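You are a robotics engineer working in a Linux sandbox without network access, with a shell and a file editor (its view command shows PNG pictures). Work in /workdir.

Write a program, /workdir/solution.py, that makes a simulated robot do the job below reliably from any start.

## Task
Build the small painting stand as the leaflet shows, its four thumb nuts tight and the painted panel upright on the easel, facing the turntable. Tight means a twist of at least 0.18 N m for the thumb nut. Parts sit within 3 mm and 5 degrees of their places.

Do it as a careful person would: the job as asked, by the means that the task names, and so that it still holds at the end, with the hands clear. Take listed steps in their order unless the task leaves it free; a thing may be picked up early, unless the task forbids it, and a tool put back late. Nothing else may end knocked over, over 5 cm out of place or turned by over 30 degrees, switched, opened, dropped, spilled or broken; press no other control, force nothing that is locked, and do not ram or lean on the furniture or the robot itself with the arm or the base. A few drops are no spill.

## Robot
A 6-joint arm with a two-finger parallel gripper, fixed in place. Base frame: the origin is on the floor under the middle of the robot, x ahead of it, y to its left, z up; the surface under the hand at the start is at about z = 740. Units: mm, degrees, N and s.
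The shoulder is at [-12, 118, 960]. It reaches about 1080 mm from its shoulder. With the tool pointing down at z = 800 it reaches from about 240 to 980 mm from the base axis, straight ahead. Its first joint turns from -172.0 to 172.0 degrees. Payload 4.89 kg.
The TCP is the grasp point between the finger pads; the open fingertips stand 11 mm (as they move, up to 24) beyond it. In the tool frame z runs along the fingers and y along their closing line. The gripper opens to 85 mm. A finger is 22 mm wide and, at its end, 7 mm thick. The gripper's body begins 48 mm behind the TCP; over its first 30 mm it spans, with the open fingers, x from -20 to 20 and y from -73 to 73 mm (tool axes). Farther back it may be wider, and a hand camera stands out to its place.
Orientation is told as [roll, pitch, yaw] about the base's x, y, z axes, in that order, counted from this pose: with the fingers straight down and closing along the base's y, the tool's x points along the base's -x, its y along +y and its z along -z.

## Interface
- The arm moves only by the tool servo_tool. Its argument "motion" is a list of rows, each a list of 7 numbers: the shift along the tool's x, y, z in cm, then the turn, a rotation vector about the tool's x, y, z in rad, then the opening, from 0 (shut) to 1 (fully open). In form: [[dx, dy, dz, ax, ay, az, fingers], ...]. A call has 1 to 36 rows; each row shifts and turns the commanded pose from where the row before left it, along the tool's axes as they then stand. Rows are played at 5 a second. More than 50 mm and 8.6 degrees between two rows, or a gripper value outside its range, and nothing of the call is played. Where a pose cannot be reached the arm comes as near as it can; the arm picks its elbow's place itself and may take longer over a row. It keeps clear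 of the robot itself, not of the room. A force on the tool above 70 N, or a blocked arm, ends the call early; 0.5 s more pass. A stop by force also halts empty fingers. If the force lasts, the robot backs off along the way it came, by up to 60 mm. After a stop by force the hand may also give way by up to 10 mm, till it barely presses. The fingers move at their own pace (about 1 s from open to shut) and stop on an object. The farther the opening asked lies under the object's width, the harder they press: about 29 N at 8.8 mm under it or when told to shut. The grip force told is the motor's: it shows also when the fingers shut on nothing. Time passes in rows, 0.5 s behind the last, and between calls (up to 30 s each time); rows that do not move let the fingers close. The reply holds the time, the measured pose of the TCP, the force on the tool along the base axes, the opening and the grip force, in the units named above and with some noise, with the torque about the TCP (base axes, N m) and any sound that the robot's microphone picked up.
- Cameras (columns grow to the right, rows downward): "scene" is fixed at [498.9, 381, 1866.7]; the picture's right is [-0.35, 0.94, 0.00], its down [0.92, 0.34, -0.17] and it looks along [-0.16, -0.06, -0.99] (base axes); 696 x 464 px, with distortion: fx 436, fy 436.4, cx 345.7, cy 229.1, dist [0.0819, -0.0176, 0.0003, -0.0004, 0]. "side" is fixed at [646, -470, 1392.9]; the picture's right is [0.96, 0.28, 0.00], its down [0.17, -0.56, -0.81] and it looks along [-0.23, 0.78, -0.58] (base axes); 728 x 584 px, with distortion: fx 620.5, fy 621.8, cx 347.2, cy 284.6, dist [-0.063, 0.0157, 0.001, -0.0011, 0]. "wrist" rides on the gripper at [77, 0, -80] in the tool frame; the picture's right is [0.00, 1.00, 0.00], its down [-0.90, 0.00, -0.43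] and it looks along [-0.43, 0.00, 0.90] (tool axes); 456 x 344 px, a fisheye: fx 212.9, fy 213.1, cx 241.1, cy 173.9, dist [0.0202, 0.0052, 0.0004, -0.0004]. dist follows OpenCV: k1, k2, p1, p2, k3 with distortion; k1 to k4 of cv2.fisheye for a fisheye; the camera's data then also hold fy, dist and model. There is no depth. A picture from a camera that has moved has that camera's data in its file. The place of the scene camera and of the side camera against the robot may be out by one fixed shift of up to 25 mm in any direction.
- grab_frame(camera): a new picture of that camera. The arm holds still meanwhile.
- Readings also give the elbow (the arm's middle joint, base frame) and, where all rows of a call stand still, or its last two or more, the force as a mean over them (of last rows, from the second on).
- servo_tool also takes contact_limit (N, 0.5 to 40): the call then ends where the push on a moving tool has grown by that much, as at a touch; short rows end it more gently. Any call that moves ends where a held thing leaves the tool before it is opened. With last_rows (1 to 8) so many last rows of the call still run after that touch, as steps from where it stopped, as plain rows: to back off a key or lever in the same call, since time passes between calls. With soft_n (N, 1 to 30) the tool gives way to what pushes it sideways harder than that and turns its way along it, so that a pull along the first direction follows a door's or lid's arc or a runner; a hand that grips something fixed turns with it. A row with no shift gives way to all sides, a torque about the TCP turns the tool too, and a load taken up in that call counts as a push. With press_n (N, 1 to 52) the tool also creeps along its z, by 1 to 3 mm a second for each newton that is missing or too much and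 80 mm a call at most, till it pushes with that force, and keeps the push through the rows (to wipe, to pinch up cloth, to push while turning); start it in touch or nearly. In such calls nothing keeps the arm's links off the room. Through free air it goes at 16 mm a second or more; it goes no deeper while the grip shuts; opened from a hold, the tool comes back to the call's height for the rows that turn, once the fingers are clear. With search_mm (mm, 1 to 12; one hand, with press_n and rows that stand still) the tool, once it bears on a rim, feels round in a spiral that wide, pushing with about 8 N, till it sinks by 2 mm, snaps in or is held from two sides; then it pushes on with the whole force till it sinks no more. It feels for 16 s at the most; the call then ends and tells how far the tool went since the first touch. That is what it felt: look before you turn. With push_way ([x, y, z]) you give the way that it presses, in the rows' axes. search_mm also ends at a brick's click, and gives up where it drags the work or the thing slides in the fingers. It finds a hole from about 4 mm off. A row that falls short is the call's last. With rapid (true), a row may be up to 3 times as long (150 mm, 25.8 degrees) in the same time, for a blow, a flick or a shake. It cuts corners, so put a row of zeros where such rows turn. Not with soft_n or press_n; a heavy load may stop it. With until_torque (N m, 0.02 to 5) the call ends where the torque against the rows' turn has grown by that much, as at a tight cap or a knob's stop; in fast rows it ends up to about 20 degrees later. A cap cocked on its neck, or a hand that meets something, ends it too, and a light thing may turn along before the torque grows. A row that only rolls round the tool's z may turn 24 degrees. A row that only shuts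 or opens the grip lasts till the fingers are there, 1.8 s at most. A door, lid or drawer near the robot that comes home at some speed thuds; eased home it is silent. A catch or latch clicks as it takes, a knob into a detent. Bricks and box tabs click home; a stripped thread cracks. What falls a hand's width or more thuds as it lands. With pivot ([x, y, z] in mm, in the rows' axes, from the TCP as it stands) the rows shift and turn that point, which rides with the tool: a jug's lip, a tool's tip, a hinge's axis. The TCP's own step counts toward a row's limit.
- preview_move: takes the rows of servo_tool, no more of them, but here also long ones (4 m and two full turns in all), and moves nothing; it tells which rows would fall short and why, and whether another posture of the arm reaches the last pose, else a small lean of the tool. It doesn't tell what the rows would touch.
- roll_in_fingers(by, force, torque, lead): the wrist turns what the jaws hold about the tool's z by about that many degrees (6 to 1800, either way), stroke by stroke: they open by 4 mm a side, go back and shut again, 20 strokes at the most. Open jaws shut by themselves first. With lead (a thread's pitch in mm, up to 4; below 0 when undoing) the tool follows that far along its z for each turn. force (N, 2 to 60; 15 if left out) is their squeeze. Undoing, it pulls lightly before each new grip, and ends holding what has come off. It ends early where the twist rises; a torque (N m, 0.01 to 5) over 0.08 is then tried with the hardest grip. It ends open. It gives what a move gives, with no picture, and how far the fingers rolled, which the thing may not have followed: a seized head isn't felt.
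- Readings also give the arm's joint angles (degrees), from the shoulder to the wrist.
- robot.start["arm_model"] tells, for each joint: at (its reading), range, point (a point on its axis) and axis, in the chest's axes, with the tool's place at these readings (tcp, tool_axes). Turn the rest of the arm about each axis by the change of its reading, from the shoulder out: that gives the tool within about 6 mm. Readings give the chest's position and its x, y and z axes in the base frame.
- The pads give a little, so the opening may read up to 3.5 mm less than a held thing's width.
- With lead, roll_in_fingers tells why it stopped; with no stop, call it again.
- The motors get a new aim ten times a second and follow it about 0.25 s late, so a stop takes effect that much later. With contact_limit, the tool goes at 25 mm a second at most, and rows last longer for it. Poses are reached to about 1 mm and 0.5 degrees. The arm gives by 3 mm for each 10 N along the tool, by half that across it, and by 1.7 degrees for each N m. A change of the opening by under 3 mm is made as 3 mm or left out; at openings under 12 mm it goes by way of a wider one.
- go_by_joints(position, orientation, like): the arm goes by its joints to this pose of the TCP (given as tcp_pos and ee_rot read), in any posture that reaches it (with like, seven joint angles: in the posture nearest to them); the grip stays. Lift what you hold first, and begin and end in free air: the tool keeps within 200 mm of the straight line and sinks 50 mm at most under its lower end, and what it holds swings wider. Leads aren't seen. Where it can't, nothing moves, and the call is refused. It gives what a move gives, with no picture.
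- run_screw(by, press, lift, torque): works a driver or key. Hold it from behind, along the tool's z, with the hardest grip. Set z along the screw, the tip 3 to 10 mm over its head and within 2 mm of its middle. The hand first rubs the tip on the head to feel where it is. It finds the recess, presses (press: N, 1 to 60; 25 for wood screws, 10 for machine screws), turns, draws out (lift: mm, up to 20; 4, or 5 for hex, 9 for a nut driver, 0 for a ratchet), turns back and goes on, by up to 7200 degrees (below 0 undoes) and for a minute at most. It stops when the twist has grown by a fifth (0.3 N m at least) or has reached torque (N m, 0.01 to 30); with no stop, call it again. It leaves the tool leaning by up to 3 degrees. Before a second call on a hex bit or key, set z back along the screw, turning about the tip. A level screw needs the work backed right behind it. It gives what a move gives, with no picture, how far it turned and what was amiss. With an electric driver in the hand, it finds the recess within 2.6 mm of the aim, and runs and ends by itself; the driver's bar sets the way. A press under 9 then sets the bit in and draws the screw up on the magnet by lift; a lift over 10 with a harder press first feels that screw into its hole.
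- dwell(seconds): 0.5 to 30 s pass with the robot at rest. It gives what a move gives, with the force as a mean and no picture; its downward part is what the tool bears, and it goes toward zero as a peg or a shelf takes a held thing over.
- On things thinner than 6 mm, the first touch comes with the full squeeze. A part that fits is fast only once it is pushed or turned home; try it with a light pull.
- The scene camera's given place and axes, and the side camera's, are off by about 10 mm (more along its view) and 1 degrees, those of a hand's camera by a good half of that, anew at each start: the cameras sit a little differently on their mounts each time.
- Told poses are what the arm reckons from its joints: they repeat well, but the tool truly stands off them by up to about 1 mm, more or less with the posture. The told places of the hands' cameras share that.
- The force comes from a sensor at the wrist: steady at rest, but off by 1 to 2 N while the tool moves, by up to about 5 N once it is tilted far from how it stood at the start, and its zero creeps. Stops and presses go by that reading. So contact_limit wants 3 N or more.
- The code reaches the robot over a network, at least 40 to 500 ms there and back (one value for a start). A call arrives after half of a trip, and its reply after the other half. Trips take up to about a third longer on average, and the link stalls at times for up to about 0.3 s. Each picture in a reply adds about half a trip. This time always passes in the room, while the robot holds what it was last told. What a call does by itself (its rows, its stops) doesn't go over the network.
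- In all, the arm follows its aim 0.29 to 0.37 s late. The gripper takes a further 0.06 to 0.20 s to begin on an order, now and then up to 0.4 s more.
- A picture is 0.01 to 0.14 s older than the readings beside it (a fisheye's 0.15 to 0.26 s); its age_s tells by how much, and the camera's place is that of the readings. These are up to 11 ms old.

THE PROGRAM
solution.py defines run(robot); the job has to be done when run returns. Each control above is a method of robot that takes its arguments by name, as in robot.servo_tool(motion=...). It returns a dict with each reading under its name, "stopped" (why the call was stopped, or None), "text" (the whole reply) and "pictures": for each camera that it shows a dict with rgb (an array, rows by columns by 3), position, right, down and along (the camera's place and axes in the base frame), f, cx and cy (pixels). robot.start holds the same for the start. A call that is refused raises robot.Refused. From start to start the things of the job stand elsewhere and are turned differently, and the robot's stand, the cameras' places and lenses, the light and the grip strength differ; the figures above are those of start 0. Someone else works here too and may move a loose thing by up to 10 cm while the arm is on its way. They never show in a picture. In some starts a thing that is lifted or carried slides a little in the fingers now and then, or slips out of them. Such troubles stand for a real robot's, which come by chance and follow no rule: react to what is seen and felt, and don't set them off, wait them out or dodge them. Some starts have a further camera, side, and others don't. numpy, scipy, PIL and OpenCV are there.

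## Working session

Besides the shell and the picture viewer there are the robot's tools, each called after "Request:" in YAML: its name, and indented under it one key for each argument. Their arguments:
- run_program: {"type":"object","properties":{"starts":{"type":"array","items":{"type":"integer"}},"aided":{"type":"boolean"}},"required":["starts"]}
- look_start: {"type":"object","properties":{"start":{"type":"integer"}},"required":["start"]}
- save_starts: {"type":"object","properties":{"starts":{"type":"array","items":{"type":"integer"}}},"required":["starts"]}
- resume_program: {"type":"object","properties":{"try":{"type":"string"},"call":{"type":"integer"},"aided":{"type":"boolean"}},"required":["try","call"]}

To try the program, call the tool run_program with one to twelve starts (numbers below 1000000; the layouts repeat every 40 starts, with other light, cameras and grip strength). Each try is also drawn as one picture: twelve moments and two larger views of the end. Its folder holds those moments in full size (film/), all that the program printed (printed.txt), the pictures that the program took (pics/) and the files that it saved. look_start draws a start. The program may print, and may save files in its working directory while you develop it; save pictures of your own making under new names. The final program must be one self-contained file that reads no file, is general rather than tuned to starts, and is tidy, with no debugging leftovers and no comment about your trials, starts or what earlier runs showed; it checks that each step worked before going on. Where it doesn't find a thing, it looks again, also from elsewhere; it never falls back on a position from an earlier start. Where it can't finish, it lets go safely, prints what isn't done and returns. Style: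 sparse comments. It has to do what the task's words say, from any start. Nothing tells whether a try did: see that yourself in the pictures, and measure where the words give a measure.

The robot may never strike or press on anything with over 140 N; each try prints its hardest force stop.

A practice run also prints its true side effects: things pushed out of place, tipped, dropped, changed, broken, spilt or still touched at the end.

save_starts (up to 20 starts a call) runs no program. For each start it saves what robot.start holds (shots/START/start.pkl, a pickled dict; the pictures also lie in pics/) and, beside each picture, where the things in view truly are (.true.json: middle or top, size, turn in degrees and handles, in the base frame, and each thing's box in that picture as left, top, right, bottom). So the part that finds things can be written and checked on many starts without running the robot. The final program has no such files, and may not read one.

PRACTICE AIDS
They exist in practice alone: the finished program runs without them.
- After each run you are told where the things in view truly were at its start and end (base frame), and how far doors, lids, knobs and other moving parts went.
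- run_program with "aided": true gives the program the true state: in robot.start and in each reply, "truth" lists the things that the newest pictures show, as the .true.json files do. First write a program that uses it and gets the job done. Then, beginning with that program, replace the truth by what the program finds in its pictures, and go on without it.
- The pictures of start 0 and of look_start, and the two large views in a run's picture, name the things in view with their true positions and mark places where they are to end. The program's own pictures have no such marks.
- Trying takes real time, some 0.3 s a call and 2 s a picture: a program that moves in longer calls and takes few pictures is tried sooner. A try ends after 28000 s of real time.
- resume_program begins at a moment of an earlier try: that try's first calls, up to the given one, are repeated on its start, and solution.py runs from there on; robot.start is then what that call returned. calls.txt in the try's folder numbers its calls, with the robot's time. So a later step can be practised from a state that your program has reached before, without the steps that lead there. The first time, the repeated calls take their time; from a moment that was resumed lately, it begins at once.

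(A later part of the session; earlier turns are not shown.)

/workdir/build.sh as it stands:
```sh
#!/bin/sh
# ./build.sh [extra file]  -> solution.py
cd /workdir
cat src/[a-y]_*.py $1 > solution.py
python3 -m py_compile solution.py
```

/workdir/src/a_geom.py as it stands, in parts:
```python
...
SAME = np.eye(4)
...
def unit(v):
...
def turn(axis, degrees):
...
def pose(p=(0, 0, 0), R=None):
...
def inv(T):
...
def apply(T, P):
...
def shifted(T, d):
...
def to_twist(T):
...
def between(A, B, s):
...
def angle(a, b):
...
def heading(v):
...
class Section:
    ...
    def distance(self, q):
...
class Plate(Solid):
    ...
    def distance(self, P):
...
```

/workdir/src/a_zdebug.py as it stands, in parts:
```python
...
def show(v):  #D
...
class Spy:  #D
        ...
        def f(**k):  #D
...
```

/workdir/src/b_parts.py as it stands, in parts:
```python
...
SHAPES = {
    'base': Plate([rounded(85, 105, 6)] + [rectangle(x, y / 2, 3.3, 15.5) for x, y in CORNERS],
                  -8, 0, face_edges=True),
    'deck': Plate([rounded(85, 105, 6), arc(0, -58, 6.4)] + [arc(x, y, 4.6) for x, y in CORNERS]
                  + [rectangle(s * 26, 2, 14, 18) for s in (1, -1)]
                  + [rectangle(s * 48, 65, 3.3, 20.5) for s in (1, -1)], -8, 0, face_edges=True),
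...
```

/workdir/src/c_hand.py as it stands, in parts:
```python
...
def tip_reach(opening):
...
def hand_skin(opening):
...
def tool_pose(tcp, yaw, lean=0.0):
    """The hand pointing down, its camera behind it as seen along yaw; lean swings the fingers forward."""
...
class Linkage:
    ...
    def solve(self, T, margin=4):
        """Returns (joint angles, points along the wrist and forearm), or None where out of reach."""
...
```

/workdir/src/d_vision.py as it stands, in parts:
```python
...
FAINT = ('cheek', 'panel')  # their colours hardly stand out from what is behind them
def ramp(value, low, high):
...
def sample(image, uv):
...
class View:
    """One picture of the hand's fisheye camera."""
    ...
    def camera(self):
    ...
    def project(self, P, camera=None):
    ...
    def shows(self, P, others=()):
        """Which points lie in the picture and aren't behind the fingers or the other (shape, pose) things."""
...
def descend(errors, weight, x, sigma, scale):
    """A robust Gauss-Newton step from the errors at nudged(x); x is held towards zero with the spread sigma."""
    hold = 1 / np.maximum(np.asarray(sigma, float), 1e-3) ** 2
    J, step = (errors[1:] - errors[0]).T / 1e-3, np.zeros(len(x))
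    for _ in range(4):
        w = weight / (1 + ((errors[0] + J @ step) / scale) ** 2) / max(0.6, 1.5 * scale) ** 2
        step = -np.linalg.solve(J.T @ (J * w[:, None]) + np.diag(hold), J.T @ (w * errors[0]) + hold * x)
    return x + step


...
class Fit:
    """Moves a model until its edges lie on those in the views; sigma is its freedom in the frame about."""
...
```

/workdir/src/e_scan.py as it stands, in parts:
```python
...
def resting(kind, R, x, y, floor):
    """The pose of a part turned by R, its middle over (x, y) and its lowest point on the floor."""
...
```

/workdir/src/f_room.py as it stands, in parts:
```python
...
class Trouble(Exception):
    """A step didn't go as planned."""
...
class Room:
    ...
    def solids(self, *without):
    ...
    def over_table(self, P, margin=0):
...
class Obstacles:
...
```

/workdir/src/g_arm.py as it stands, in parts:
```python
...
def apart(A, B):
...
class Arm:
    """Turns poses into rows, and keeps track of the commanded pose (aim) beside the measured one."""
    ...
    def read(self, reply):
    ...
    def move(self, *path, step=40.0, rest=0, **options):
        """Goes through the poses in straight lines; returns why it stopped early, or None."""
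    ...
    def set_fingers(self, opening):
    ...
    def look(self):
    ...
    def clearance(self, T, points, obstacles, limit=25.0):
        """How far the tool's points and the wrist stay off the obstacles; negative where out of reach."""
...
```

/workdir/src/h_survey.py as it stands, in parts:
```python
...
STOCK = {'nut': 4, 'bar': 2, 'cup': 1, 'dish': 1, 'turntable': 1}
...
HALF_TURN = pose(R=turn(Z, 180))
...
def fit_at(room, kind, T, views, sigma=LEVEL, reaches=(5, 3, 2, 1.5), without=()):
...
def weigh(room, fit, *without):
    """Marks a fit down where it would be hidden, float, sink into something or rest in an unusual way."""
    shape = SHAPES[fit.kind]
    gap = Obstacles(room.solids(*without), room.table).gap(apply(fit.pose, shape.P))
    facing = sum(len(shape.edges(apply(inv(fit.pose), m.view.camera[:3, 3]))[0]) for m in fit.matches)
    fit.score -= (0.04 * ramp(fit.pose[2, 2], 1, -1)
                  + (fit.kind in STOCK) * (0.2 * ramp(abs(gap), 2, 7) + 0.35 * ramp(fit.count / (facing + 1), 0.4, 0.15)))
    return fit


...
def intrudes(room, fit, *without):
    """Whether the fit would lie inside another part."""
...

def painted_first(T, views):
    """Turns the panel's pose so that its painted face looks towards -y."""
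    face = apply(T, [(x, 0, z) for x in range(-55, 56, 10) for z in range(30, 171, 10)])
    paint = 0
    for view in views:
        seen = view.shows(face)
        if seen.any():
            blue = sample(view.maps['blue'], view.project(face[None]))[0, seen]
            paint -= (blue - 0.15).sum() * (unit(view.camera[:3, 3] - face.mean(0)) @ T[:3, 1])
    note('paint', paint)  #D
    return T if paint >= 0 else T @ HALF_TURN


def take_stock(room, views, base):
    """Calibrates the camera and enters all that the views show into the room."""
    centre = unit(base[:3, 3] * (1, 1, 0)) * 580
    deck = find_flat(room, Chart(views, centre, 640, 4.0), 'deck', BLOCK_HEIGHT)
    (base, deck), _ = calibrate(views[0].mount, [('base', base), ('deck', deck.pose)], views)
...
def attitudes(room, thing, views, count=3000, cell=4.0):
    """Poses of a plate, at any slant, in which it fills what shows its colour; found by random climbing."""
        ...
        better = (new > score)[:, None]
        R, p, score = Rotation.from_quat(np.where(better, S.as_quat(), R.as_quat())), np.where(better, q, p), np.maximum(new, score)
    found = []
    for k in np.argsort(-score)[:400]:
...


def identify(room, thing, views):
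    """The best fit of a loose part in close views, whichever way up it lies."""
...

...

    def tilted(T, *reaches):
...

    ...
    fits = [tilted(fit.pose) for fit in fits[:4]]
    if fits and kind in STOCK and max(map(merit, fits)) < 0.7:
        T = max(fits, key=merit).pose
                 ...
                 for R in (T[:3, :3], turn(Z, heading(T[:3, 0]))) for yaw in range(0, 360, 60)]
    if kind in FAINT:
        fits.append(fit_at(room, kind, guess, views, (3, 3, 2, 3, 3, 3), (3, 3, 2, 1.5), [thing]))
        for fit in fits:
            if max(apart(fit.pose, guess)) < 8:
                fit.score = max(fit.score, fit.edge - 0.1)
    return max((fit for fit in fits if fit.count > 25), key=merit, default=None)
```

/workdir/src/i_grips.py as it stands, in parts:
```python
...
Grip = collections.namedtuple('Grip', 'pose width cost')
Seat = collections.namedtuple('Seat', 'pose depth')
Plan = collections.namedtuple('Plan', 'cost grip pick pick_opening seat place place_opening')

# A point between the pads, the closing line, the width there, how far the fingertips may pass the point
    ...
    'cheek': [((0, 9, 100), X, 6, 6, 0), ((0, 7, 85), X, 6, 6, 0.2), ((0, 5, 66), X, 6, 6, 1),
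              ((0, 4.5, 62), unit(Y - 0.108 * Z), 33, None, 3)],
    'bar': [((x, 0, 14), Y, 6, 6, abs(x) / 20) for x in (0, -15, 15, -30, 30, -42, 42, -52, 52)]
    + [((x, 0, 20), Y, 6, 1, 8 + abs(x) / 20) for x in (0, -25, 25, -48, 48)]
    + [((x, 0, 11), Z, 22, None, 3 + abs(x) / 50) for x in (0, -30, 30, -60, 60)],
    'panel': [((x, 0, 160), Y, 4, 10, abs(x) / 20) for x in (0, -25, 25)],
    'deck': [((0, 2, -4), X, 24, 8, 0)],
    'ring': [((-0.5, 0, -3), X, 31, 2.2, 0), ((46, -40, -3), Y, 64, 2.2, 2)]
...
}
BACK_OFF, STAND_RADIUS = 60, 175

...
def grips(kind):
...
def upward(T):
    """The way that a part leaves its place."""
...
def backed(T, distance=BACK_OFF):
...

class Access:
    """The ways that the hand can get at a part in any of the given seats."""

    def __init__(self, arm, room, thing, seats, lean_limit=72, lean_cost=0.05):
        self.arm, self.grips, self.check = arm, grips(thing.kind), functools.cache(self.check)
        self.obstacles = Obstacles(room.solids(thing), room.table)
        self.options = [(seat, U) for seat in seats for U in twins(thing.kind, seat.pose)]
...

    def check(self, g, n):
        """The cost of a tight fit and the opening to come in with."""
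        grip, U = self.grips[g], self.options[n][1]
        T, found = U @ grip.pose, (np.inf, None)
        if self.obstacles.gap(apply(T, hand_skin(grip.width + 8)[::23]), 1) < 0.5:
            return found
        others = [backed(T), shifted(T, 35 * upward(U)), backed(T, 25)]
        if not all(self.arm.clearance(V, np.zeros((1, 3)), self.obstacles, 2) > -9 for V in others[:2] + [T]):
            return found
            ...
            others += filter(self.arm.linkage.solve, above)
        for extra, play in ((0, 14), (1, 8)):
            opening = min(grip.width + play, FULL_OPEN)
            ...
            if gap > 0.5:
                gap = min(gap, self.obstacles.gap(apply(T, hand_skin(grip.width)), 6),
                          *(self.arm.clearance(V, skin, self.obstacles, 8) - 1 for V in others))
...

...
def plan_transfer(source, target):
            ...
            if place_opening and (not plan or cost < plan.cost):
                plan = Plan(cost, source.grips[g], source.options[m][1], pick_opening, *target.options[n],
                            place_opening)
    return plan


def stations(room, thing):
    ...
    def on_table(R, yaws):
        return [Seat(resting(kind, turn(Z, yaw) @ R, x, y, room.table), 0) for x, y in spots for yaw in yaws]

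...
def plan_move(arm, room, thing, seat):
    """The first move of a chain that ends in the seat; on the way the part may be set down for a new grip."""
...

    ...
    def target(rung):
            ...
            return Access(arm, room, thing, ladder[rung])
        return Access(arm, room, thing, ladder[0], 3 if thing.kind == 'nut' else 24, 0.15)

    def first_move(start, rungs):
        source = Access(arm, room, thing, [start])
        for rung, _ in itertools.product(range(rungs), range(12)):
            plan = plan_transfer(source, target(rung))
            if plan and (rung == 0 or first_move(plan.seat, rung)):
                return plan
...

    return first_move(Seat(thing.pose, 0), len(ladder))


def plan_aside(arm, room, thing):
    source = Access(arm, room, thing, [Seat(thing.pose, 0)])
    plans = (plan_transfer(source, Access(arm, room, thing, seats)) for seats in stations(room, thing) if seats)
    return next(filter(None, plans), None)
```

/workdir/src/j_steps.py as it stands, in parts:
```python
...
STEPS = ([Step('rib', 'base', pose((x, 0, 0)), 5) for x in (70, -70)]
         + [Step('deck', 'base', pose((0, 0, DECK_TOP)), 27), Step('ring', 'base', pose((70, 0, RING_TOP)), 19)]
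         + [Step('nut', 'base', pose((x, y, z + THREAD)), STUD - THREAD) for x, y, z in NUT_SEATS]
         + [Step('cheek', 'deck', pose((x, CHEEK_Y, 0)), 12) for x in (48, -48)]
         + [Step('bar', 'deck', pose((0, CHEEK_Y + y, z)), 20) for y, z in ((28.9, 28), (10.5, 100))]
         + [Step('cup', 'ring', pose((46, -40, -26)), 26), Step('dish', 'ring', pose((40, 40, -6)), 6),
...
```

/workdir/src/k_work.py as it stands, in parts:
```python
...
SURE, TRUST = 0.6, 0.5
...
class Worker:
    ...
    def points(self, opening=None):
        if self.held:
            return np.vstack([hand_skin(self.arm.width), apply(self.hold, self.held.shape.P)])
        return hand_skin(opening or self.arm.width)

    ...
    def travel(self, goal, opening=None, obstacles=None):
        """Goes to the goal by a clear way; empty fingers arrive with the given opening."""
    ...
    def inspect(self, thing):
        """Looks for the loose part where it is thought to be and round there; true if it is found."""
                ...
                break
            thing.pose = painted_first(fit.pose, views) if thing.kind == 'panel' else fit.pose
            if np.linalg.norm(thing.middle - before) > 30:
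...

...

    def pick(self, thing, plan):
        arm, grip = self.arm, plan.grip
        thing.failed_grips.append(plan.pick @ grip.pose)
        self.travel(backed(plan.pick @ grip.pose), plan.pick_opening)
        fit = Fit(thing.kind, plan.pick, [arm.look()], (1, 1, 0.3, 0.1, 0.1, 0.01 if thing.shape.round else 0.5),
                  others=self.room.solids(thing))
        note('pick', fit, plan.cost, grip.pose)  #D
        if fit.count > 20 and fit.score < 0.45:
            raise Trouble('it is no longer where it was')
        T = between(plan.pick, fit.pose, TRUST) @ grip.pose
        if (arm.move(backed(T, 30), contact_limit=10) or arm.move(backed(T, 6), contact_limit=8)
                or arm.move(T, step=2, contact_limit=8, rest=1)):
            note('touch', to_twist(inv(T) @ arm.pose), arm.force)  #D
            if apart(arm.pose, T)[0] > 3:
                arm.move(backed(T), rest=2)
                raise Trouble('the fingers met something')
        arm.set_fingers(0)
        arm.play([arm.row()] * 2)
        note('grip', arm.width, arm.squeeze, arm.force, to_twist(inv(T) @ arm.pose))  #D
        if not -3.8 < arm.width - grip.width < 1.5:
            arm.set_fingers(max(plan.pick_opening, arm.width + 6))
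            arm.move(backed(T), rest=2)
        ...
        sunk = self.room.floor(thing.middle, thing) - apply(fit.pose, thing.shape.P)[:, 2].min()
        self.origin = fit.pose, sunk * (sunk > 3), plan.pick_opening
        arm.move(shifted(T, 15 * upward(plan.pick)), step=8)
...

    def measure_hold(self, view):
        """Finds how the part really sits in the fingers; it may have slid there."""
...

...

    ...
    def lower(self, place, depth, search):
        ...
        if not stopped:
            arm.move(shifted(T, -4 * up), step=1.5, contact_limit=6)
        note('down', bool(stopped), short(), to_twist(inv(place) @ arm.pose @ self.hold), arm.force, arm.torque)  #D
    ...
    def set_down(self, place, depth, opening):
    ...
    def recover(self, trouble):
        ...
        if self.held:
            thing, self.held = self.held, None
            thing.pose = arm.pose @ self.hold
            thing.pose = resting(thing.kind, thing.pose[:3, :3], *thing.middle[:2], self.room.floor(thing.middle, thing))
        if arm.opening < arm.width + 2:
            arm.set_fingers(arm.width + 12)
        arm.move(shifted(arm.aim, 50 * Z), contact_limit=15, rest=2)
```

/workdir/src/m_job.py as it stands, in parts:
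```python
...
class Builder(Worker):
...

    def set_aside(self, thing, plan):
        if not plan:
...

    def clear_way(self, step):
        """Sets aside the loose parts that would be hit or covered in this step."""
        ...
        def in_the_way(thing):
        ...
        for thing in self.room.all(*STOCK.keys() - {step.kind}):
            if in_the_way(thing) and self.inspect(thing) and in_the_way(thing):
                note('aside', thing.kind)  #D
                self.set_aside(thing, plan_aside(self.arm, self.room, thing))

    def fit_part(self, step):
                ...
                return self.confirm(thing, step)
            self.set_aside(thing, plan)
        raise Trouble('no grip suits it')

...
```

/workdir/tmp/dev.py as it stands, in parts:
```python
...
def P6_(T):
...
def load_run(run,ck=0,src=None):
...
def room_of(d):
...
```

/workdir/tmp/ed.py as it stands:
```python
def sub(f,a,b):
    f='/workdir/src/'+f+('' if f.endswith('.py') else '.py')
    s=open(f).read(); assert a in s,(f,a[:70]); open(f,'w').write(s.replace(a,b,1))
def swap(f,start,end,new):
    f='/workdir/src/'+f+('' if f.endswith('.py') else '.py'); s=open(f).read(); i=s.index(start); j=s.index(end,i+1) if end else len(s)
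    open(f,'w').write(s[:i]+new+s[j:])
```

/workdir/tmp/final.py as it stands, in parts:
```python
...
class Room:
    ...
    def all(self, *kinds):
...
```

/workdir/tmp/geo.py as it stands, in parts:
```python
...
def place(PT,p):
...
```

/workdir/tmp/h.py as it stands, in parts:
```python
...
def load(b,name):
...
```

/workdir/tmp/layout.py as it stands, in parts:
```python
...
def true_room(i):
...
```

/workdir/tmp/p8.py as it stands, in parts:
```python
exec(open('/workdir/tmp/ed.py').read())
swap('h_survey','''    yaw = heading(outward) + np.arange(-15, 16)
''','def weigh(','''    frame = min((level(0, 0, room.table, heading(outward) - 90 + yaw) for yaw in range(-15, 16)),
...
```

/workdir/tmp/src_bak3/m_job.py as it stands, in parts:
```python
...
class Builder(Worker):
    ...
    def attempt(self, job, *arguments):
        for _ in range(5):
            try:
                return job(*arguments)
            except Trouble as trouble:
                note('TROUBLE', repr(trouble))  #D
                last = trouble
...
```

```bash
cd /workdir && cat > tmp/p9.py <<'EOF'
exec(open('/workdir/tmp/ed.py').read())
sub('h_survey','''    fit.score -= (0.04 * ramp(fit.pose[2, 2], 1, -1)
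                  + (fit.kind in STOCK) * (0.2 * ramp(abs(gap), 2, 7) + 0.35 * ramp(fit.count / (facing + 1), 0.4, 0.15)))
''','''    fit.score -= (0.04 * ramp(fit.pose[2, 2], 1, -1) + 0.2 * ramp(abs(gap) if fit.kind in STOCK else gap - 4, 2, 7)
                  + 0.35 * ramp(fit.count / (facing + 1), 0.4, 0.15))
''')
sub('h_survey','''        R, p, score = Rotation.from_quat(np.where(better, S.as_quat(), R.as_quat())), np.where(better, q, p), np.maximum(new, score)
''','''        R = Rotation.from_quat(np.where(better, S.as_quat(), R.as_quat()))
        p, score = np.where(better, q, p), np.maximum(new, score)
''')
swap('h_survey','''    if fits and kind in STOCK and max(map(merit, fits)) < 0.7:''',None,'''    if kind in FAINT:
        fits.append(fit_at(room, kind, guess, views, (3, 3, 2, 3, 3, 3), (3, 3, 2, 1.5), [thing]))
        for fit in fits:
            if max(apart(fit.pose, guess)) < 8:
                fit.score = max(fit.score, fit.edge - 0.1)
    if max(map(merit, fits), default=0) < 0.7:
        if not shape.round:
            slanted = [tilted(T, 8) for T in attitudes(room, thing, views)]
            fits += [fit for fit in slanted if not intrudes(room, fit, thing)]
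        elif fits:
            T = max(fits, key=merit).pose
            middle = pose(apply(T, shape.middle))
            fits += [tilted(middle @ pose(R=turn(turn(Z, yaw) @ X, 25) @ R) @ pose(-shape.middle), 8, 5)
                     for R in (T[:3, :3], turn(Z, heading(T[:3, 0]))) for yaw in range(0, 360, 60)]
    return max((fit for fit in fits if fit.count > 25), key=merit, default=None)
''')

sub('i_grips',"""Seat = collections.namedtuple('Seat', 'pose depth')
Plan = collections.namedtuple('Plan', 'cost grip pick pick_opening seat place place_opening')
""","""Seat = collections.namedtuple('Seat', 'pose depth lying', defaults=[0, None])
Plan = collections.namedtuple('Plan', 'cost grip source pick pick_opening seat place place_opening')
""")
sub('i_grips',"""              ((0, 4.5, 62), unit(Y - 0.108 * Z), 33, None, 3)],
""","""              ((0, 4.5, 62), unit(Y - 0.108 * Z), 33, None, 3)]
    + [((0, y, z), X, 6, 6, 4) for y, z in ((-8, 45), (13, 60), (30, 28), (-28, 8), (3, 4))],
""")
sub('i_grips',"""    'panel': [((x, 0, 160), Y, 4, 10, abs(x) / 20) for x in (0, -25, 25)],
""","""    'panel': [((x, 0, 160), Y, 4, 10, abs(x) / 20) for x in (0, -25, 25)] + [((0, 0, 170), Y, 4, 6, 3)]
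    + [((x, 0, z), Y, 4, 6, 3 + abs(z - 100) / 40) for x in (-55.5, 55.5) for z in (30, 65, 100, 130, 160)],
""")
sub('i_grips','''class Access:''','''def sources(thing):
    """Where a part can be gripped: as it lies, or for a flat panel also raised at an edge that a finger is under."""
    T, seats = thing.pose, [Seat(thing.pose)]
    if thing.kind == 'panel' and abs(T[2, 1]) > 0.87:
        for out, hinge in ((X, (-63.5, 0, 89)), (-X, (63.5, 0, 89)), (Z, (0, 0, 0)), (-Z, (0, 0, 178))):
            axis, slope = np.cross(out, Y) * np.sign(T[2, 1]), 90 - angle(T[:3, :3] @ out, Z)
            seats += [Seat(T @ pose(hinge, turn(axis, degrees - slope)) @ pose(-np.array(hinge)), 0, T)
                      for degrees in (30, 36, 43)]
    return seats


def hooked(T, seat):
    """The tool pose from which the fingers raise a part to the seat, ending at T."""
    if seat.lying is None:
        return T
    pads = apply(T, (0, 0, 17))
    return shifted(T, apply(seat.lying @ inv(seat.pose), pads) - pads)


class Access:''')
sub('i_grips','''        self.arm, self.grips, self.check = arm, grips(thing.kind), functools.cache(self.check)
''','''        self.arm, self.shape, self.grips, self.check = arm, thing.shape, grips(thing.kind), functools.cache(self.check)
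''')
sub('i_grips','''        grip, U = self.grips[g], self.options[n][1]
        T, found = U @ grip.pose, (np.inf, None)
        if self.obstacles.gap(apply(T, hand_skin(grip.width + 8)[::23]), 1) < 0.5:
            return found
        others = [backed(T), shifted(T, 35 * upward(U)), backed(T, 25)]
''','''        grip, (seat, U) = self.grips[g], self.options[n]
        T, found = hooked(U @ grip.pose, seat), (np.inf, None)
        if self.obstacles.gap(apply(T, hand_skin(grip.width + 8)[::23]), 1) < 0.5:
            return found
        if seat.lying is not None and self.shape.distance(apply(inv(seat.lying) @ T, hand_skin(grip.width + 14))).min() < 1:
            return found
        others = [backed(T), shifted(U @ grip.pose, 35 * upward(U)), backed(T, 25)]
''')
sub('i_grips','''        for extra, play in ((0, 14), (1, 8)):''','''        for extra, play in ((0, 14), (1, 8))[:2 if seat.lying is None else 1]:''')
sub('i_grips','''                plan = Plan(cost, source.grips[g], source.options[m][1], pick_opening, *target.options[n],
                            place_opening)''','''                plan = Plan(cost, source.grips[g], *source.options[m], pick_opening, *target.options[n], place_opening)''')
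sub('i_grips',"room.table), 0) for x, y in spots","room.table)) for x, y in spots")
sub('i_grips',"""ladder[0], 3 if thing.kind == 'nut' else 24, 0.15)

    def first_move(start, rungs):
        source = Access(arm, room, thing, [start])
""","""ladder[0], {'nut': 3, 'panel': 95}.get(thing.kind, 24), 0.15)

    def first_move(starts, rungs):
        source = Access(arm, room, thing, starts)
""")
sub('i_grips',"first_move(plan.seat, rung)","first_move([plan.seat], rung)")
sub('i_grips',"first_move(Seat(thing.pose, 0), len(ladder))","first_move(sources(thing), len(ladder))")
sub('i_grips',"    source = Access(arm, room, thing, [Seat(thing.pose, 0)])\n","    source = Access(arm, room, thing, sources(thing))\n")
open('/workdir/src/i_grips.py','a').write('''

def pushers(thing, way):
    """Poses of the shut fingers just behind a part and just above its floor, the more upright ones first."""
    P, skin = apply(thing.pose, thing.shape.P), hand_skin(0)
    side = np.cross(Z, way)
    for lean, aside, yaw in itertools.product((0, 12, 25), (0, 4, -4), range(0, 360, 90)):
        for axis in (side, -side, way, -way)[:4 if lean else 1]:
            T = pose(R=turn(axis, lean) @ tool_pose(0, heading(way) + yaw)[:3, :3])
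            T = shifted(T, thing.middle + aside * side - tip_reach(0) * T[:3, 2])
            T = shifted(T, Z * (P[:, 2].min() + 1.3 - apply(T, skin)[:, 2].min()))
            for _ in range(100):
                gap = thing.shape.distance(apply(inv(thing.pose) @ T, skin)).min()
                if gap > 3.5 and (apply(T, (0, 0, tip_reach(0))) - thing.middle) @ way < -8:
                    yield T
                    break
                T = shifted(T, -max(1, 3 - gap) * way)


def plan_shove(arm, room, thing, planner):
    """A push after which the planner finds a grip, as the tool's pose at its start and its shift; or None."""
    start, middle, obstacles = thing.pose, thing.middle, Obstacles(room.solids(thing), room.table)
    P, floor = apply(start, thing.shape.P) + 2.5 * Z, room.floor(middle, thing)
    yaw = heading(min(start[:3, :3].T, key=lambda axis: abs(axis[2])))
    ways = [turn(Z, yaw + k) @ X for k in range(0, 360, 45 if thing.shape.round else 90)]
    tools = [list(pushers(thing, way)) for way in ways]
    for length, (way, poses) in itertools.product((20, 32, 45, 70, 100, 140), zip(ways, tools)):
        shifts, beyond = np.linspace(0, length, length // 10 + 2)[:, None] * way, middle + (length + 12) * way
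        if (not room.over_table(beyond, 15) or room.floor(beyond, thing) != floor
                or min(obstacles.gap(P + d, 2) for d in shifts) < min(0, obstacles.gap(P) - 0.5)):
            continue
        T = next((T for T in poses if all(arm.clearance(U, hand_skin(0), obstacles, 2) > 0.6 for U in
                                          [shifted(T, d) for d in (*shifts, 40 * Z, shifts[-1] + 40 * Z)])), None)
        thing.pose = shifted(start, shifts[-1])
        possible = T is not None and planner()
        thing.pose = start
        if possible:
            return T, (length + 4) * way
    return None
''')

swap('k_work','    def pick(self, thing, plan):','        arm.set_fingers(0)\n','''    def pick(self, thing, plan):
        arm, grip, T = self.arm, plan.grip, plan.pick @ plan.grip.pose
        lying = plan.pick if plan.source.lying is None else plan.source.lying
        thing.failed_grips.append(T)
        self.travel(backed(hooked(T, plan.source)), plan.pick_opening)
        fit = Fit(thing.kind, lying, [arm.look()], (1, 1, 0.3, 0.1, 0.1, 0.01 if thing.shape.round else 0.5),
                  others=self.room.solids(thing))
        note('pick', fit, plan.cost, grip.pose, T, plan.source.lying is not None, plan.place)  #D
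        if fit.count > 20 and fit.score < 0.45 and (thing.kind not in FAINT or fit.edge < 0.5):
            raise Trouble('it is no longer where it was')
        start, T = (between(lying, fit.pose, TRUST) @ inv(lying) @ U for U in (hooked(T, plan.source), T))
        if (arm.move(backed(start, 30), contact_limit=10) or arm.move(backed(start, 6), contact_limit=8)
                or arm.move(start, step=2, contact_limit=8, rest=1)):
            note('touch', to_twist(inv(start) @ arm.pose), arm.force)  #D
            if apart(arm.pose, start)[0] > 3:
                arm.move(backed(start), rest=2)
                raise Trouble('the fingers met something')
        if plan.source.lying is not None:
            halfway = Seat(plan.pick, 0, between(lying, plan.pick, 0.5))
            arm.move(hooked(T, halfway), T, step=5, rest=2)
''')
sub('k_work',"self.origin = fit.pose, sunk * (sunk > 3), plan.pick_opening","self.origin = (fit.pose if lying is plan.pick else plan.pick), sunk * (sunk > 3), plan.pick_opening")
sub('k_work','''    def measure_hold(''','''    def shove(self, thing, planner):
        """Pushes a part that cannot be gripped where it is to where it can."""
        arm, found = self.arm, plan_shove(self.arm, self.room, thing, planner)
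        if not found:
            raise Trouble(f'there is no room to grip the {thing.kind}')
        T, shift = found
        note('shove', T, shift)  #D
        self.travel(shifted(T, 40 * Z))
        arm.set_fingers(0)
        if not arm.move(T, step=5, contact_limit=6, rest=1):
            arm.move(shifted(T, shift), step=5, contact_limit=10, rest=1)
            thing.pose = shifted(thing.pose, unit(shift) * max(0, (arm.pose[:3, 3] - T[:3, 3]) @ unit(shift) - 4))
        note('shoved', arm.pose, arm.force)  #D
        clear = shifted(arm.aim, -3 * unit(shift))
        arm.move(clear, shifted(clear, 40 * Z), rest=2)

    def measure_hold(''')
sub('k_work',"arm.move(shifted(T, -4 * up), step=1.5, contact_limit=6)","stopped = arm.move(shifted(T, -8 * up), step=1.5, contact_limit=6)")
swap('k_work','''        if self.held:
            thing, self.held = self.held, None
''',None,'''        thing, self.held = self.held, None
        if thing:
            thing.pose, thing.tries = arm.pose @ self.hold, thing.tries - 1
            thing.pose = resting(thing.kind, thing.pose[:3, :3], *thing.middle[:2], self.room.floor(thing.middle, thing))
        if arm.opening < arm.width + 2:
            arm.set_fingers(arm.width + 12)
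        arm.move(shifted(arm.aim, 50 * Z), contact_limit=15, rest=2)
        if thing:
            self.inspect(thing)
''')
swap('m_job','    def set_aside(','    def clear_way','''    def bring_nearer(self, thing, planner, plan):
        """Sets a part down elsewhere, or pushes it if there is no plan for that."""
        if plan:
            self.pick(thing, plan)
            self.set_down(plan.place, plan.seat.depth, plan.place_opening)
        else:
            self.shove(thing, planner)
        if not self.inspect(thing):
            raise Trouble(f'the {thing.kind} is not where it was put')

'''.replace('bring_nearer','set_aside'))
sub('m_job','''            if in_the_way(thing) and self.inspect(thing) and in_the_way(thing):
                note('aside', thing.kind)  #D
                self.set_aside(thing, plan_aside(self.arm, self.room, thing))
''','''            if in_the_way(thing) and self.inspect(thing):
                planner = functools.partial(plan_aside, self.arm, self.room, thing)
                for _ in range(3):
                    if in_the_way(thing):
                        note('aside', thing.kind)  #D
                        self.set_aside(thing, planner, planner())
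''')
sub('m_job','''        for _ in range(4):
            seat = Seat(self.seat(step), step.depth)
            plan = plan_move(self.arm, self.room, thing, seat)
''','''        for _ in range(5):
            seat = Seat(self.seat(step), step.depth)
            planner = functools.partial(plan_move, self.arm, self.room, thing, seat)
            plan = planner()
''')
sub('m_job',"self.set_aside(thing, plan)\n","self.set_aside(thing, planner, plan)\n")
EOF
python3 tmp/p9.py && ./build.sh && cat > tmp/f2.py <<'EOF'
exec(open('/workdir/tmp/dev.py').read()); exec(open('/workdir/tmp/layout.py').read())
def note(*a): pass
class R: pass
def chain(arm,room,th,step):
    seat=Seat(room.all(step.support)[0].pose@step.seat,step.depth); planner=functools.partial(plan_move,arm,room,th,seat)
    for _ in range(4):
        t0=time.time(); q=planner()
        if not q:
            s=plan_shove(arm,room,th,planner); print('  shove',s and (P6_(s[0]),s[1]),round(time.time()-t0))
            if not s: return
            th.pose=shifted(th.pose,s[1]-4*unit(s[1])); continue
        print('  plan',round(q.cost,1),'grip',P6_(q.grip.pose),'lean',angle((q.pick@q.grip.pose)[:3,2],-Z).round(),angle((q.place@q.grip.pose)[:3,2],-Z).round(),'hinged',q.source.lying is not None,'direct',q.seat is seat,q.pick_opening,round(time.time()-t0))
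        th.pose=q.place
        if q.seat is seat: return
if __name__=='__main__':
  R.start=pickle.load(open('/workdir/shots/7/start.pkl','rb')); arm=Arm(R)
  d,m,pics=load_run('025_start47',16); room=room_of(d); th=room.all('panel')[0]
  th.pose=resting('panel',th.pose[:3,:3],*(th.middle[:2]+(-10,10)),room.floor(th.middle))
  views=[View(pics[c],m,85) for c in (692,694)]; t0=time.time(); f=identify(room,th,views); print(show(f),time.time()-t0); th.pose=painted_first(f.pose,views); print(P6_(th.pose))
  chain(arm,room,th,STEPS[15])
  R.start=pickle.load(open('/workdir/shots/0/start.pkl','rb')); arm=Arm(R)
  for cs in ((529,531),(540,542)):
    d,m,pics=load_run('025_start40',9); room=room_of(d); th=min(room.all('cheek'),key=lambda t:np.linalg.norm(t.pose[:2,3]-(600,108)))
    th.pose=shifted(th.pose,(-8,6,12))
    views=[View(pics[c],m,85) for c in cs]; t0=time.time(); f=identify(room,th,views); print(show(f),time.time()-t0); th.pose=f.pose
    chain(arm,room,th,STEPS[8])
  R.start=pickle.load(open('/workdir/shots/21/start.pkl','rb')); arm=Arm(R); room=true_room(21)
  for st in STEPS[:10]:
    th=[t for t in room.all(st.kind) if not t.seat]
    if th: th[0].pose=room.all(st.support)[0].pose@st.seat; th[0].seat=st
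  chain(arm,room,min(room.all('bar'),key=lambda t:t.pose[2,3]),STEPS[10])
EOF
python3 tmp/f2.py
```

```text
<[ 643.5 -230.2  759.4  -90.     0.    89.6] d[-0.1  0.2 -0.2 -0.   0.   0. ] e1.00 c0.88 s0.92 n374> 2.671661138534546
[ 643.51 -230.2   759.36   90.     -0.    -90.37]
  shove None 22
<[604.2 113.3 767.   12.1  -0.3 -35.3] d[-4.3 -1.4  1.7 -7.9  3.8 15.6] e0.71 c0.64 s0.68 n388> 6.944967031478882
  plan 1.0 grip [  0.     9.   118.22 180.     0.    90.  ] lean 12.0 0.0 hinged False direct True 20 3
<[601.9 114.6 767.3  11.8 -14.7 -35.8] d[  0.9  -4.4 -20.5  -3.6   8.6   1.2] e0.77 c0.70 s0.74 n299> 6.798504590988159
  plan 8.8 grip [ 17.63   6.66  81.98 172.89  29.81  -3.55] lean 16.0 31.0 hinged False direct False 47 1
  plan 0.4 grip [  0.     9.   118.22 180.     0.    90.  ] lean 0.0 0.0 hinged False direct True 20 0Traceback (most recent call last):
  File "/workdir/tmp/f2.py", line 31, in <module>
    chain(arm,room,min(room.all('bar'),key=lambda t:t.pose[2,3]),STEPS[10])
    ~~~~~^^^^^^^^^^^^^^^^^^^^^^^^^^^^^^^^^^^^^^^^^^^^^^^^^^^^^^^^^^^^^^^^^^
  File "/workdir/tmp/f2.py", line 9, in chain
    s=plan_shove(arm,room,th,planner); print('  shove',s and (P6_(s[0]),s[1]),round(time.time()-t0))
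  File "lib", line 1469, in plan_shove
  File "lib", line 772, in over_table
TypeError: cannot unpack non-iterable NoneType object
```

```bash
cd /workdir && cat > tmp/p10.py <<'EOF'
exec(open('/workdir/tmp/ed.py').read())
swap('h_survey','def painted_first(','def take_stock','''def painted_first(T, views, before):
    """Turns the panel's pose so that its painted face looks towards -y and the painted sea is at its foot."""
    face = np.array([(x, 0, z) for x in range(-55, 56, 10) for z in (20, 30, 40, 50, 120, 135, 150, 165)])
    sea = np.where(face[:, 2] < 89, 1, -1)

    def suit(U):
        total, P = -np.linalg.norm(U[:3, 3] - before[:3, 3]) / 100, apply(U, face)
        for view in views:
            blue = sample(view.maps['blue'], view.project(P[None]))[0]
            total += view.shows(P) @ (blue * sea - 0.12) * max(0, unit(P.mean(0) - view.camera[:3, 3]) @ U[:3, 1])
        note('paint', U, total)  #D
        return total

    return max((T @ flip @ over for flip in (SAME, HALF_TURN) for over in (SAME, pose((0, 0, 178), turn(Y, 180)))),
               key=suit)


''')
sub('k_work',"painted_first(fit.pose, views) if","painted_first(fit.pose, views, thing.pose) if")
EOF
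python3 tmp/p10.py; sed -i 's/painted_first(f.pose,views)/painted_first(f.pose,views,th.pose)/' tmp/f2.py
cat >> tmp/layout.py <<'EOF'
_tr=true_room
def true_room(i):
    r=_tr(i); A=r.all('wall')[0].pose; q=r.spots[:,:2]@A[:2,:2]
    r.top=(A[:2,:2],q.min(0)-35,np.r_[q[:,0].max()+35,A[:2,3]@A[:2,1]-25]); return r
EOF
cat > tmp/f3.py <<'EOF'
__name__='x'
exec(open('/workdir/tmp/f2.py').read())
def note(*a): print(*[show(v) for v in a])
R.start=pickle.load(open('/workdir/shots/7/start.pkl','rb')); arm=Arm(R)
d,m,pics=load_run('025_start47',16); room=room_of(d); th=room.all('panel')[0]
painted_first(th.pose,[View(pics[c],m,85) for c in sorted(pics) if 668<c<678],th.pose)
T0=pose((643.5,-230.2,759.36),turn(Z,-90.37)@turn(X,90)); rack=room.all('rack')[0].pose
painted_first(T0,[View(pics[c],m,85) for c in (692,694)],th.pose)
print(P6_(inv(rack)@T0),room.table,[(t.kind,P6_(inv(rack)@t.pose)[[0,1,2,5]]) for t in room.all('ring rest','base')])
for dx in (32,45,-32,-45):
    th.pose=shifted(T0,rack[:3,0]*dx); src=Access(arm,room,th,sources(th))
    fin=np.argwhere(np.isfinite(src.costs)); ok=[(g,n,src.check(g,n)) for g,n in fin if src.check(g,n)[1]]
    print(dx,len(src.grips),len(fin),len(ok),[(P6_(src.grips[g].pose).round().tolist(),int(n)) for g,n,c in ok[:4]])
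    out=[]
    for g,n in fin:
        seat,U=src.options[n]; T=hooked(U@src.grips[g].pose,seat); sk=hand_skin(18)
        if seat.lying is not None: out.append((min(a:=src.obstacles.gap(apply(T,sk))-.5,b:=th.shape.distance(apply(inv(th.pose)@T,sk)).min()-1),a,b,n,P6_(src.grips[g].pose).round().tolist(),arm.linkage.solve(T) is not None))
    for o in sorted(out,reverse=True)[:4]: print('   ',np.round(o[1:4],1),o[4:])
EOF
python3 tmp/f3.py
```

```text
paint [ 657.6 -230.8  744.3    2.2   -0.8  -90.6] 18.16
paint [ 650.6 -228.2  922.1  177.8    0.8   89.4] -27.44
paint [ 657.6 -230.8  744.3   -2.2    0.8   89.4] -0.21
paint [ 650.6 -228.2  922.1 -177.8   -0.8  -90.6] -1.99
paint [ 643.5 -230.2  759.4   90.     0.   -90.4] -0.21
paint [ 465.5 -229.1  759.4   90.     0.    89.6] -1.93
paint [ 643.5 -230.2  759.4  -90.    -0.    89.6] -21.61
paint [ 465.5 -229.1  759.4  -90.     0.   -90.4] -23.33
[  0.9  116.62   0.9   90.02   0.03  -0.58] 740.6871209297386 [('base', array([-258.12,   55.62,   -6.83,    0.13])), ('ring rest', array([143.07,  42.53,   1.41,  -4.04]))]
32 1032 4034 0 []
    [-0.2 -1.3  3. ] ([74.0, 0.0, 30.0, 180.0, 90.0, 0.0], True)
    [-0.2 -1.3  3. ] ([74.0, 0.0, 30.0, 0.0, -90.0, 0.0], True)
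    [-1.5  0.1  2. ] ([74.0, 0.0, 65.0, 180.0, 90.0, 0.0], True)
    [-1.5  0.1  2. ] ([74.0, 0.0, 65.0, 0.0, -90.0, 0.0], True)
45 1032 4034 1 [([56.0, 0.0, 183.0, 180.0, 0.0, 180.0], 8)]
    [0.  0.1 8. ] ([56.0, 0.0, 183.0, 180.0, 0.0, 180.0], True)
    [0.  0.1 8. ] ([56.0, 0.0, 183.0, 180.0, 0.0, 0.0], True)
    [ 0.  -0.4  8. ] ([56.0, 0.0, 181.0, 180.0, 0.0, 180.0], True)
    [ 0.  -0.4  8. ] ([56.0, 0.0, 181.0, 180.0, 0.0, 0.0], True)
-32 1032 4034 0 []
    [-0.6 -0.7  8. ] ([-60.0, 0.0, 183.0, 180.0, 10.0, 180.0], False)
    [-0.6 -0.7  8. ] ([-60.0, 0.0, 183.0, 180.0, -10.0, 0.0], False)
    [-1. -1.  8.] ([-59.0, 0.0, 180.0, 180.0, 10.0, 180.0], False)
    [-1. -1.  8.] ([-59.0, 0.0, 180.0, 180.0, -10.0, 0.0], False)
-45 1032 4034 0 []
    [0.5 0.1 8. ] ([-56.0, 0.0, 183.0, 180.0, 0.0, 180.0], False)
    [0.5 0.1 8. ] ([-56.0, 0.0, 183.0, 180.0, 0.0, 0.0], False)
    [ 0.5 -0.4  8. ] ([-56.0, 0.0, 181.0, 180.0, 0.0, 180.0], False)
    [ 0.5 -0.4  8. ] ([-56.0, 0.0, 181.0, 180.0, 0.0, 0.0], False)<sys>:0: UserWarning: Gimbal lock detected. Setting third angle to zero since it is not possible to uniquely determine all angles.
```

```bash
cd /workdir && sed -i 's/pads = apply(T, (0, 0, 17))/pads = apply(T, (0, 0, 19.5))/' src/i_grips.py && python3 tmp/f3.py 2>&1 | grep -v paint | cut -c1-230; python3 tmp/f2.py 2>&1 | grep -v Warn
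```

```text
<sys>:0: UserWarning: Gimbal lock detected. Setting third angle to zero since it is not possible to uniquely determine all angles.
[  0.9  116.62   0.9   90.02   0.03  -0.58] 740.6871209297386 [('base', array([-258.12,   55.62,   -6.83,    0.13])), ('ring rest', array([143.07,  42.53,   1.41,  -4.04]))]
32 1032 4034 2 [([74.0, 0.0, 30.0, 0.0, -90.0, 0.0], 3), ([74.0, 0.0, 30.0, 180.0, 90.0, 0.0], 3)]
    [0.3 0.5 3. ] ([74.0, 0.0, 30.0, 180.0, 90.0, 0.0], True)
    [0.3 0.5 3. ] ([74.0, 0.0, 30.0, 0.0, -90.0, 0.0], True)
    [-0.   1.6  2. ] ([74.0, 0.0, 30.0, 180.0, 90.0, 0.0], True)
    [-0.   1.6  2. ] ([74.0, 0.0, 30.0, 0.0, -90.0, 0.0], True)
45 1032 4034 1 [([56.0, 0.0, 183.0, 180.0, 0.0, 180.0], 7)]
    [0.  0.4 7. ] ([56.0, 0.0, 183.0, 180.0, 0.0, 180.0], True)
    [0.  0.4 7. ] ([56.0, 0.0, 183.0, 180.0, 0.0, 0.0], True)
    [-0.6 -0.5  7. ] ([60.0, 0.0, 183.0, 180.0, 10.0, 0.0], False)
    [-0.6 -0.5  7. ] ([60.0, 0.0, 183.0, 180.0, -10.0, 180.0], True)
-32 1032 4034 0 []
    [-0.4  0.   5. ] ([-77.0, 0.0, 168.0, 180.0, 70.0, 180.0], True)
    [-0.6 -0.5  7. ] ([-60.0, 0.0, 183.0, 180.0, 10.0, 180.0], False)
    [-0.6 -0.5  7. ] ([-60.0, 0.0, 183.0, 180.0, -10.0, 0.0], False)
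    [-0.8  0.   5. ] ([-75.0, 0.0, 167.0, 180.0, 70.0, 180.0], True)
-45 1032 4034 0 []
    [0.4 0.4 7. ] ([-56.0, 0.0, 183.0, 180.0, 0.0, 180.0], False)
    [0.4 0.4 7. ] ([-56.0, 0.0, 183.0, 180.0, 0.0, 0.0], False)
    [-0.6 -0.5  7. ] ([-60.0, 0.0, 183.0, 180.0, 10.0, 180.0], False)
    [-0.6 -0.5  7. ] ([-60.0, 0.0, 183.0, 180.0, -10.0, 0.0], False)
<[ 643.5 -230.2  759.4  -90.     0.    89.6] d[-0.1  0.2 -0.2 -0.   0.   0. ] e1.00 c0.88 s0.92 n374> 2.6964612007141113
[ 643.51 -230.2   759.36   90.     -0.    -90.37]
  shove None 21
<[604.2 113.3 767.   12.1  -0.3 -35.3] d[-4.3 -1.4  1.7 -7.9  3.8 15.6] e0.71 c0.64 s0.68 n388> 7.1650872230529785
  plan 1.0 grip [  0.     9.   118.22 180.     0.    90.  ] lean 12.0 0.0 hinged False direct True 20 3
<[601.9 114.6 767.3  11.8 -14.7 -35.8] d[  0.9  -4.4 -20.5  -3.6   8.6   1.2] e0.77 c0.70 s0.74 n299> 7.632512092590332
  plan 8.8 grip [ 17.63   6.66  81.98 172.89  29.81  -3.55] lean 16.0 31.0 hinged False direct False 47 1
  plan 0.4 grip [  0.     9.   118.22 180.     0.    90.  ] lean 0.0 0.0 hinged False direct True 20 0
  shove (array([772.12, 353.83, 766.31, 155.  ,   0.  , -44.  ]), array([-17.26,  16.67,   0.  ])) 19
  plan 15.1 grip [-52.03   0.    42.87 180.    10.   180.  ] lean 10.0 10.0 hinged False direct False 20 4
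  plan 2.4 grip [  0.     0.    32.22 180.     0.   180.  ] lean 0.0 0.0 hinged False direct True 20 1
```

```bash
cd /workdir && cat > tmp/f4.py <<'EOF'
__name__='x'
exec(open('/workdir/tmp/f2.py').read())
R.start=pickle.load(open('/workdir/shots/7/start.pkl','rb')); arm=Arm(R)
d,m,pics=load_run('025_start47',16); room=room_of(d); th=room.all('panel')[0]
T0=pose((643.5,-230.2,759.36),turn(Z,-90.37)@turn(X,90)); rack=room.all('rack')[0].pose
for dx in (32,40):
  th.pose=shifted(T0,rack[:3,0]*dx); S=sources(th)
  for g in grips('panel'):
    p=g.pose
    if p[0,2]<-.999 and p[1,1]>0 and abs(p[2,3]-160)<1 and p[0,3]>70:
        for seat in S[1:4]:
            T=hooked(seat.pose@p,seat); sk=apply(T,hand_skin(18))
            print(dx,p[0,3].round(1),'table',(sk[:,2].min()-room.table).round(1),apply(inv(T),sk[sk[:,2].argmin()]).round(),[(t.kind,round(float(g),1)) for t in room.things if (g:=Obstacles([(t.shape,t.pose)]).gap(sk))<4],arm.clearance(T,np.zeros((1,3)),Obstacles(room.solids(th),room.table)))
EOF
python3 tmp/f4.py 2>&1 | grep -v Warn
```

```text
32 73.7 table 0.9 [-11. -23.  16.] [('ring rest', -4.2), ('panel', 3.0)] 21.48694379989093
32 73.7 table 2.5 [-11. -22.  16.] [('ring rest', -2.6), ('panel', 2.6)] 23.102206970655722
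32 73.7 table 3.5 [ -8. -16.  24.] [('ring rest', -1.6), ('panel', 1.5)] 24.91495726564242
32 76.2 table 0.9 [-11. -22.  16.] [('ring rest', -4.2), ('panel', 3.5)] 21.39436885800934
32 76.2 table 2.5 [-11. -22.  16.] [('ring rest', -2.6), ('panel', 2.6)] 23.016111305639985
32 76.2 table 3.5 [ -8. -16.  24.] [('ring rest', -3.7), ('panel', 1.5)] 24.849938721112814
32 78.7 table 0.9 [-11. -22.  16.] [('ring rest', -4.2), ('panel', 3.5)] 21.39413407498096
32 78.7 table 2.5 [-11. -22.  16.] [('ring rest', -3.2), ('panel', 2.6)] 23.01587455138316
32 78.7 table 3.5 [ -8. -16.  24.] [('ring rest', -3.7), ('panel', 1.5)] 24.769900133249404
40 73.7 table 0.9 [-11. -23.  16.] [('ring rest', -4.3), ('panel', 3.0)] 21.30825659661012
40 73.7 table 2.5 [-11. -22.  16.] [('ring rest', -3.2), ('panel', 2.6)] 22.936334625427893
40 73.7 table 3.5 [ -8. -17.  24.] [('ring rest', -3.7), ('panel', 1.5)] 24.696273901872633
40 76.2 table 0.9 [-11. -23.  16.] [('ring rest', -4.3), ('panel', 3.5)] 21.2219439987768
40 76.2 table 2.5 [-11. -22.  16.] [('ring rest', -3.2), ('panel', 2.6)] 22.856152381701065
40 76.2 table 3.5 [ -8. -16.  24.] [('ring rest', -3.7), ('panel', 1.5)] 24.69603470301021
40 78.7 table 0.9 [-11. -22.  16.] [('ring rest', -4.3), ('panel', 3.5)] 21.221707272409024
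40 78.7 table 2.5 [-11. -22.  16.] [('ring rest', -3.9), ('panel', 2.6)] 22.8559139373127
40 78.7 table 3.5 [ -8. -16.  24.] [('ring rest', -3.7), ('panel', 1.5)] 24.62156516445935
```

```bash
cd /workdir && cat > tmp/p11.py <<'EOF'
exec(open('/workdir/tmp/ed.py').read())
sub('i_grips',"'pose depth lying', defaults=[0, None])","'pose depth raising', defaults=[0, ()])")
sub('i_grips',"BACK_OFF, STAND_RADIUS = 60, 175","BACK_OFF, HOOK_OPENING, STAND_RADIUS = 60, 32, 175")
swap('i_grips','def sources(thing):','class Access:','''def sources(thing):
    """Where a part can be gripped: as it lies, or a flat panel after one finger has raised an edge of it."""
    T, seats = thing.pose, [Seat(thing.pose)]
    if thing.kind == 'panel' and abs(T[2, 1]) > 0.9:
        for out, hinge in ((X, -63.5 * X), (-X, 63.5 * X), (Z, 0 * Z), (-Z, 178 * Z)):
            axis, slope = np.cross(out, Y) * np.sign(T[2, 1]), 90 - angle(T[:3, :3] @ out, Z)
            for degrees in (36, 45, 54):
                arc = [T @ pose(hinge, turn(axis, a)) @ pose(-hinge) for a in np.linspace(0, degrees - slope, 5)]
                seats.append(Seat(arc[-1], 0, arc[:-1]))
    return seats


def hooked(T, seat, stage=0, gap=2.5):
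    """The tool pose with the lower finger under the edge, at a stage of raising the panel to be gripped at T."""
    if not seat.raising:
        return T
    line = apply(inv(seat.pose) @ T, np.outer(range(24), Z))
    edge = line[np.argmax(SHAPES['panel'].distance(line) < 0)]
    return shifted(T, apply(seat.raising[stage], edge) - apply(seat.pose, edge)
                   + (HOOK_OPENING / 2 - 2 - gap) * T[:3, 1] * np.sign(T[2, 1]))


'''.replace('arc =','stages =').replace('arc[','stages['))
sub('i_grips','''        if seat.lying is not None and self.shape.distance(apply(inv(seat.lying) @ T, hand_skin(grip.width + 14))).min() < 1:
''','''        if seat.raising and self.shape.distance(apply(inv(seat.raising[0]) @ T, hand_skin(HOOK_OPENING))).min() < 1.5:
''')
sub('i_grips',"in ((0, 14), (1, 8))[:2 if seat.lying is None else 1]:","in [(0, HOOK_OPENING - grip.width)] if seat.raising else [(0, 14), (1, 8)]:")
sub('i_grips',"""                gap = min(gap, self.obstacles.gap(apply(T, hand_skin(grip.width)), 6),""","""                gap = min(gap, self.obstacles.gap(apply(U @ grip.pose, hand_skin(grip.width)), 6),""")
sub('k_work',"lying = plan.pick if plan.source.lying is None else plan.source.lying","lying = plan.source.raising[0] if plan.source.raising else plan.pick")
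sub('k_work',"plan.source.lying is not None, plan.place)","len(plan.source.raising), plan.place)")
sub('k_work',"""        start, T = (between(lying, fit.pose, TRUST) @ inv(lying) @ U for U in (hooked(T, plan.source), T))
""","""        stages = [hooked(T, plan.source, stage, 0) for stage in range(len(plan.source.raising))]
        start, *stages, T = between(lying, fit.pose, TRUST) @ inv(lying) @ [hooked(T, plan.source), *stages, T]
""")
sub('k_work',"""        if plan.source.lying is not None:
            halfway = Seat(plan.pick, 0, between(lying, plan.pick, 0.5))
            arm.move(hooked(T, halfway), T, step=5, rest=2)
""","""        if stages:
            arm.move(*stages, T, step=5, rest=2)
""")
sub('k_work',"(fit.pose if lying is plan.pick else plan.pick)","(plan.pick if stages else fit.pose)")
sub('i_grips',"itertools.product((20, 32, 45, 70, 100, 140)","itertools.product((27, 35, 45, 70, 100, 140)")
EOF
python3 tmp/p11.py; sed -i "s/q.source.lying is not None/len(q.source.raising)/" tmp/f2.py; cat > tmp/f5.py <<'EOF'
__name__='x'
exec(open('/workdir/tmp/f2.py').read())
for i in map(int,sys.argv[1:]):
    R.start=pickle.load(open(f'/workdir/shots/{i}/start.pkl','rb')); arm=Arm(R); room=true_room(i)
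    for st in STEPS[:15]:
        th=[t for t in room.all(st.kind) if not t.seat]
        if th: th[0].pose=room.all(st.support)[0].pose@st.seat; th[0].seat=st
    th=room.all('panel')[0]; th.pose=room.all('rack')[0].pose@pose((i%5*3-6,112,2),turn(Z,i%7*2-6)@turn(X,90)); print(i)
    chain(arm,room,th,STEPS[15])
EOF
(python3 tmp/f5.py 7 0 2 14 > tmp/o1.txt 2>&1 &) ; python3 tmp/f5.py 1 3 5 9 > tmp/o2.txt 2>&1; sleep 10; cat tmp/o1.txt tmp/o2.txt | grep -v Warn
```

```text
7
  shove (array([ 653.05, -229.23,  783.49,  180.  ,    0.  ,   -5.9 ]), array([-30.84,   3.19,   0.  ])) 18
  plan 22.6 grip [-78.33   0.   164.03 180.   -80.     0.  ] lean 37.0 80.0 hinged 4 direct True 32 2
0
  shove (array([ 531.79,  276.92,  783.48, -180.  ,    0.  ,  138.1 ]), array([ 36.47, -32.72,   0.  ])) 40
  plan 22.3 grip [ 78.33   0.   164.03 180.   -80.   180.  ] lean 37.0 80.0 hinged 4 direct True 32 5
2
  shove (array([500.09, 209.98, 783.49, 180.  ,   0.  , 133.1 ]), array([ 21.18, -22.64,   0.  ])) 17
  plan 12.0 grip [ 77.28   0.   107.93 180.   -70.   180.  ] lean 41.0 70.0 hinged 4 direct False 32 3
  plan 2.0 grip [  0.     0.   174.18 180.     0.   180.  ] lean 0.0 12.0 hinged 0 direct True 18 0
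14
  shove (array([ 471.08,  317.33,  783.49, -180.  ,    0.  , -140.9 ]), array([ 19.55, -24.06,   0.  ])) 19
  plan 12.8 grip [ 72.58   0.    36.22 180.   -70.   180.  ] lean 41.0 70.0 hinged 4 direct False 32 4
  plan 2.1 grip [  0.     0.   174.18 180.     0.     0.  ] lean 0.0 12.0 hinged 0 direct True 18 0
1
  shove (array([497.9 , 357.51, 783.49, 180.  ,   0.  , 131.1 ]), array([ 20.38, -23.36,   0.  ])) 21
  plan 14.3 grip [ 77.28   0.    37.93 180.   -70.   180.  ] lean 41.0 70.0 hinged 4 direct False 32 4
  plan 3.2 grip [  2.46   0.   173.96 180.   -10.   180.  ] lean 10.0 16.0 hinged 0 direct True 18 0
3
  shove (array([577.27, 319.98, 783.49, 180.  ,   0.  ,  42.1 ]), array([-77.17, -69.72,   0.  ])) 43
  plan 13.8 grip [ 10.34   0.   187.91 180.   -30.   180.  ] lean 45.0 32.0 hinged 4 direct True 32 1
5
  shove (array([602.92, 307.76, 783.49, 180.  ,   0.  , 139.1 ]), array([ 23.43, -20.3 ,   0.  ])) 19
  plan 18.6 grip [ 71.34   0.   143.29 180.   -50.   180.  ] lean 52.0 51.0 hinged 4 direct True 32 4
9
  shove (array([511.75, 379.46, 783.5 , 180.  ,   0.  , 136.1 ]), array([ 22.34, -21.5 ,   0.  ])) 21
  plan 12.7 grip [ 72.58   0.   166.22 180.   -70.   180.  ] lean 41.0 70.0 hinged 4 direct False 32 6
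  plan 2.0 grip [  0.     0.   174.18 180.     0.   180.  ] lean 0.0 12.0 hinged 0 direct True 18 0
```

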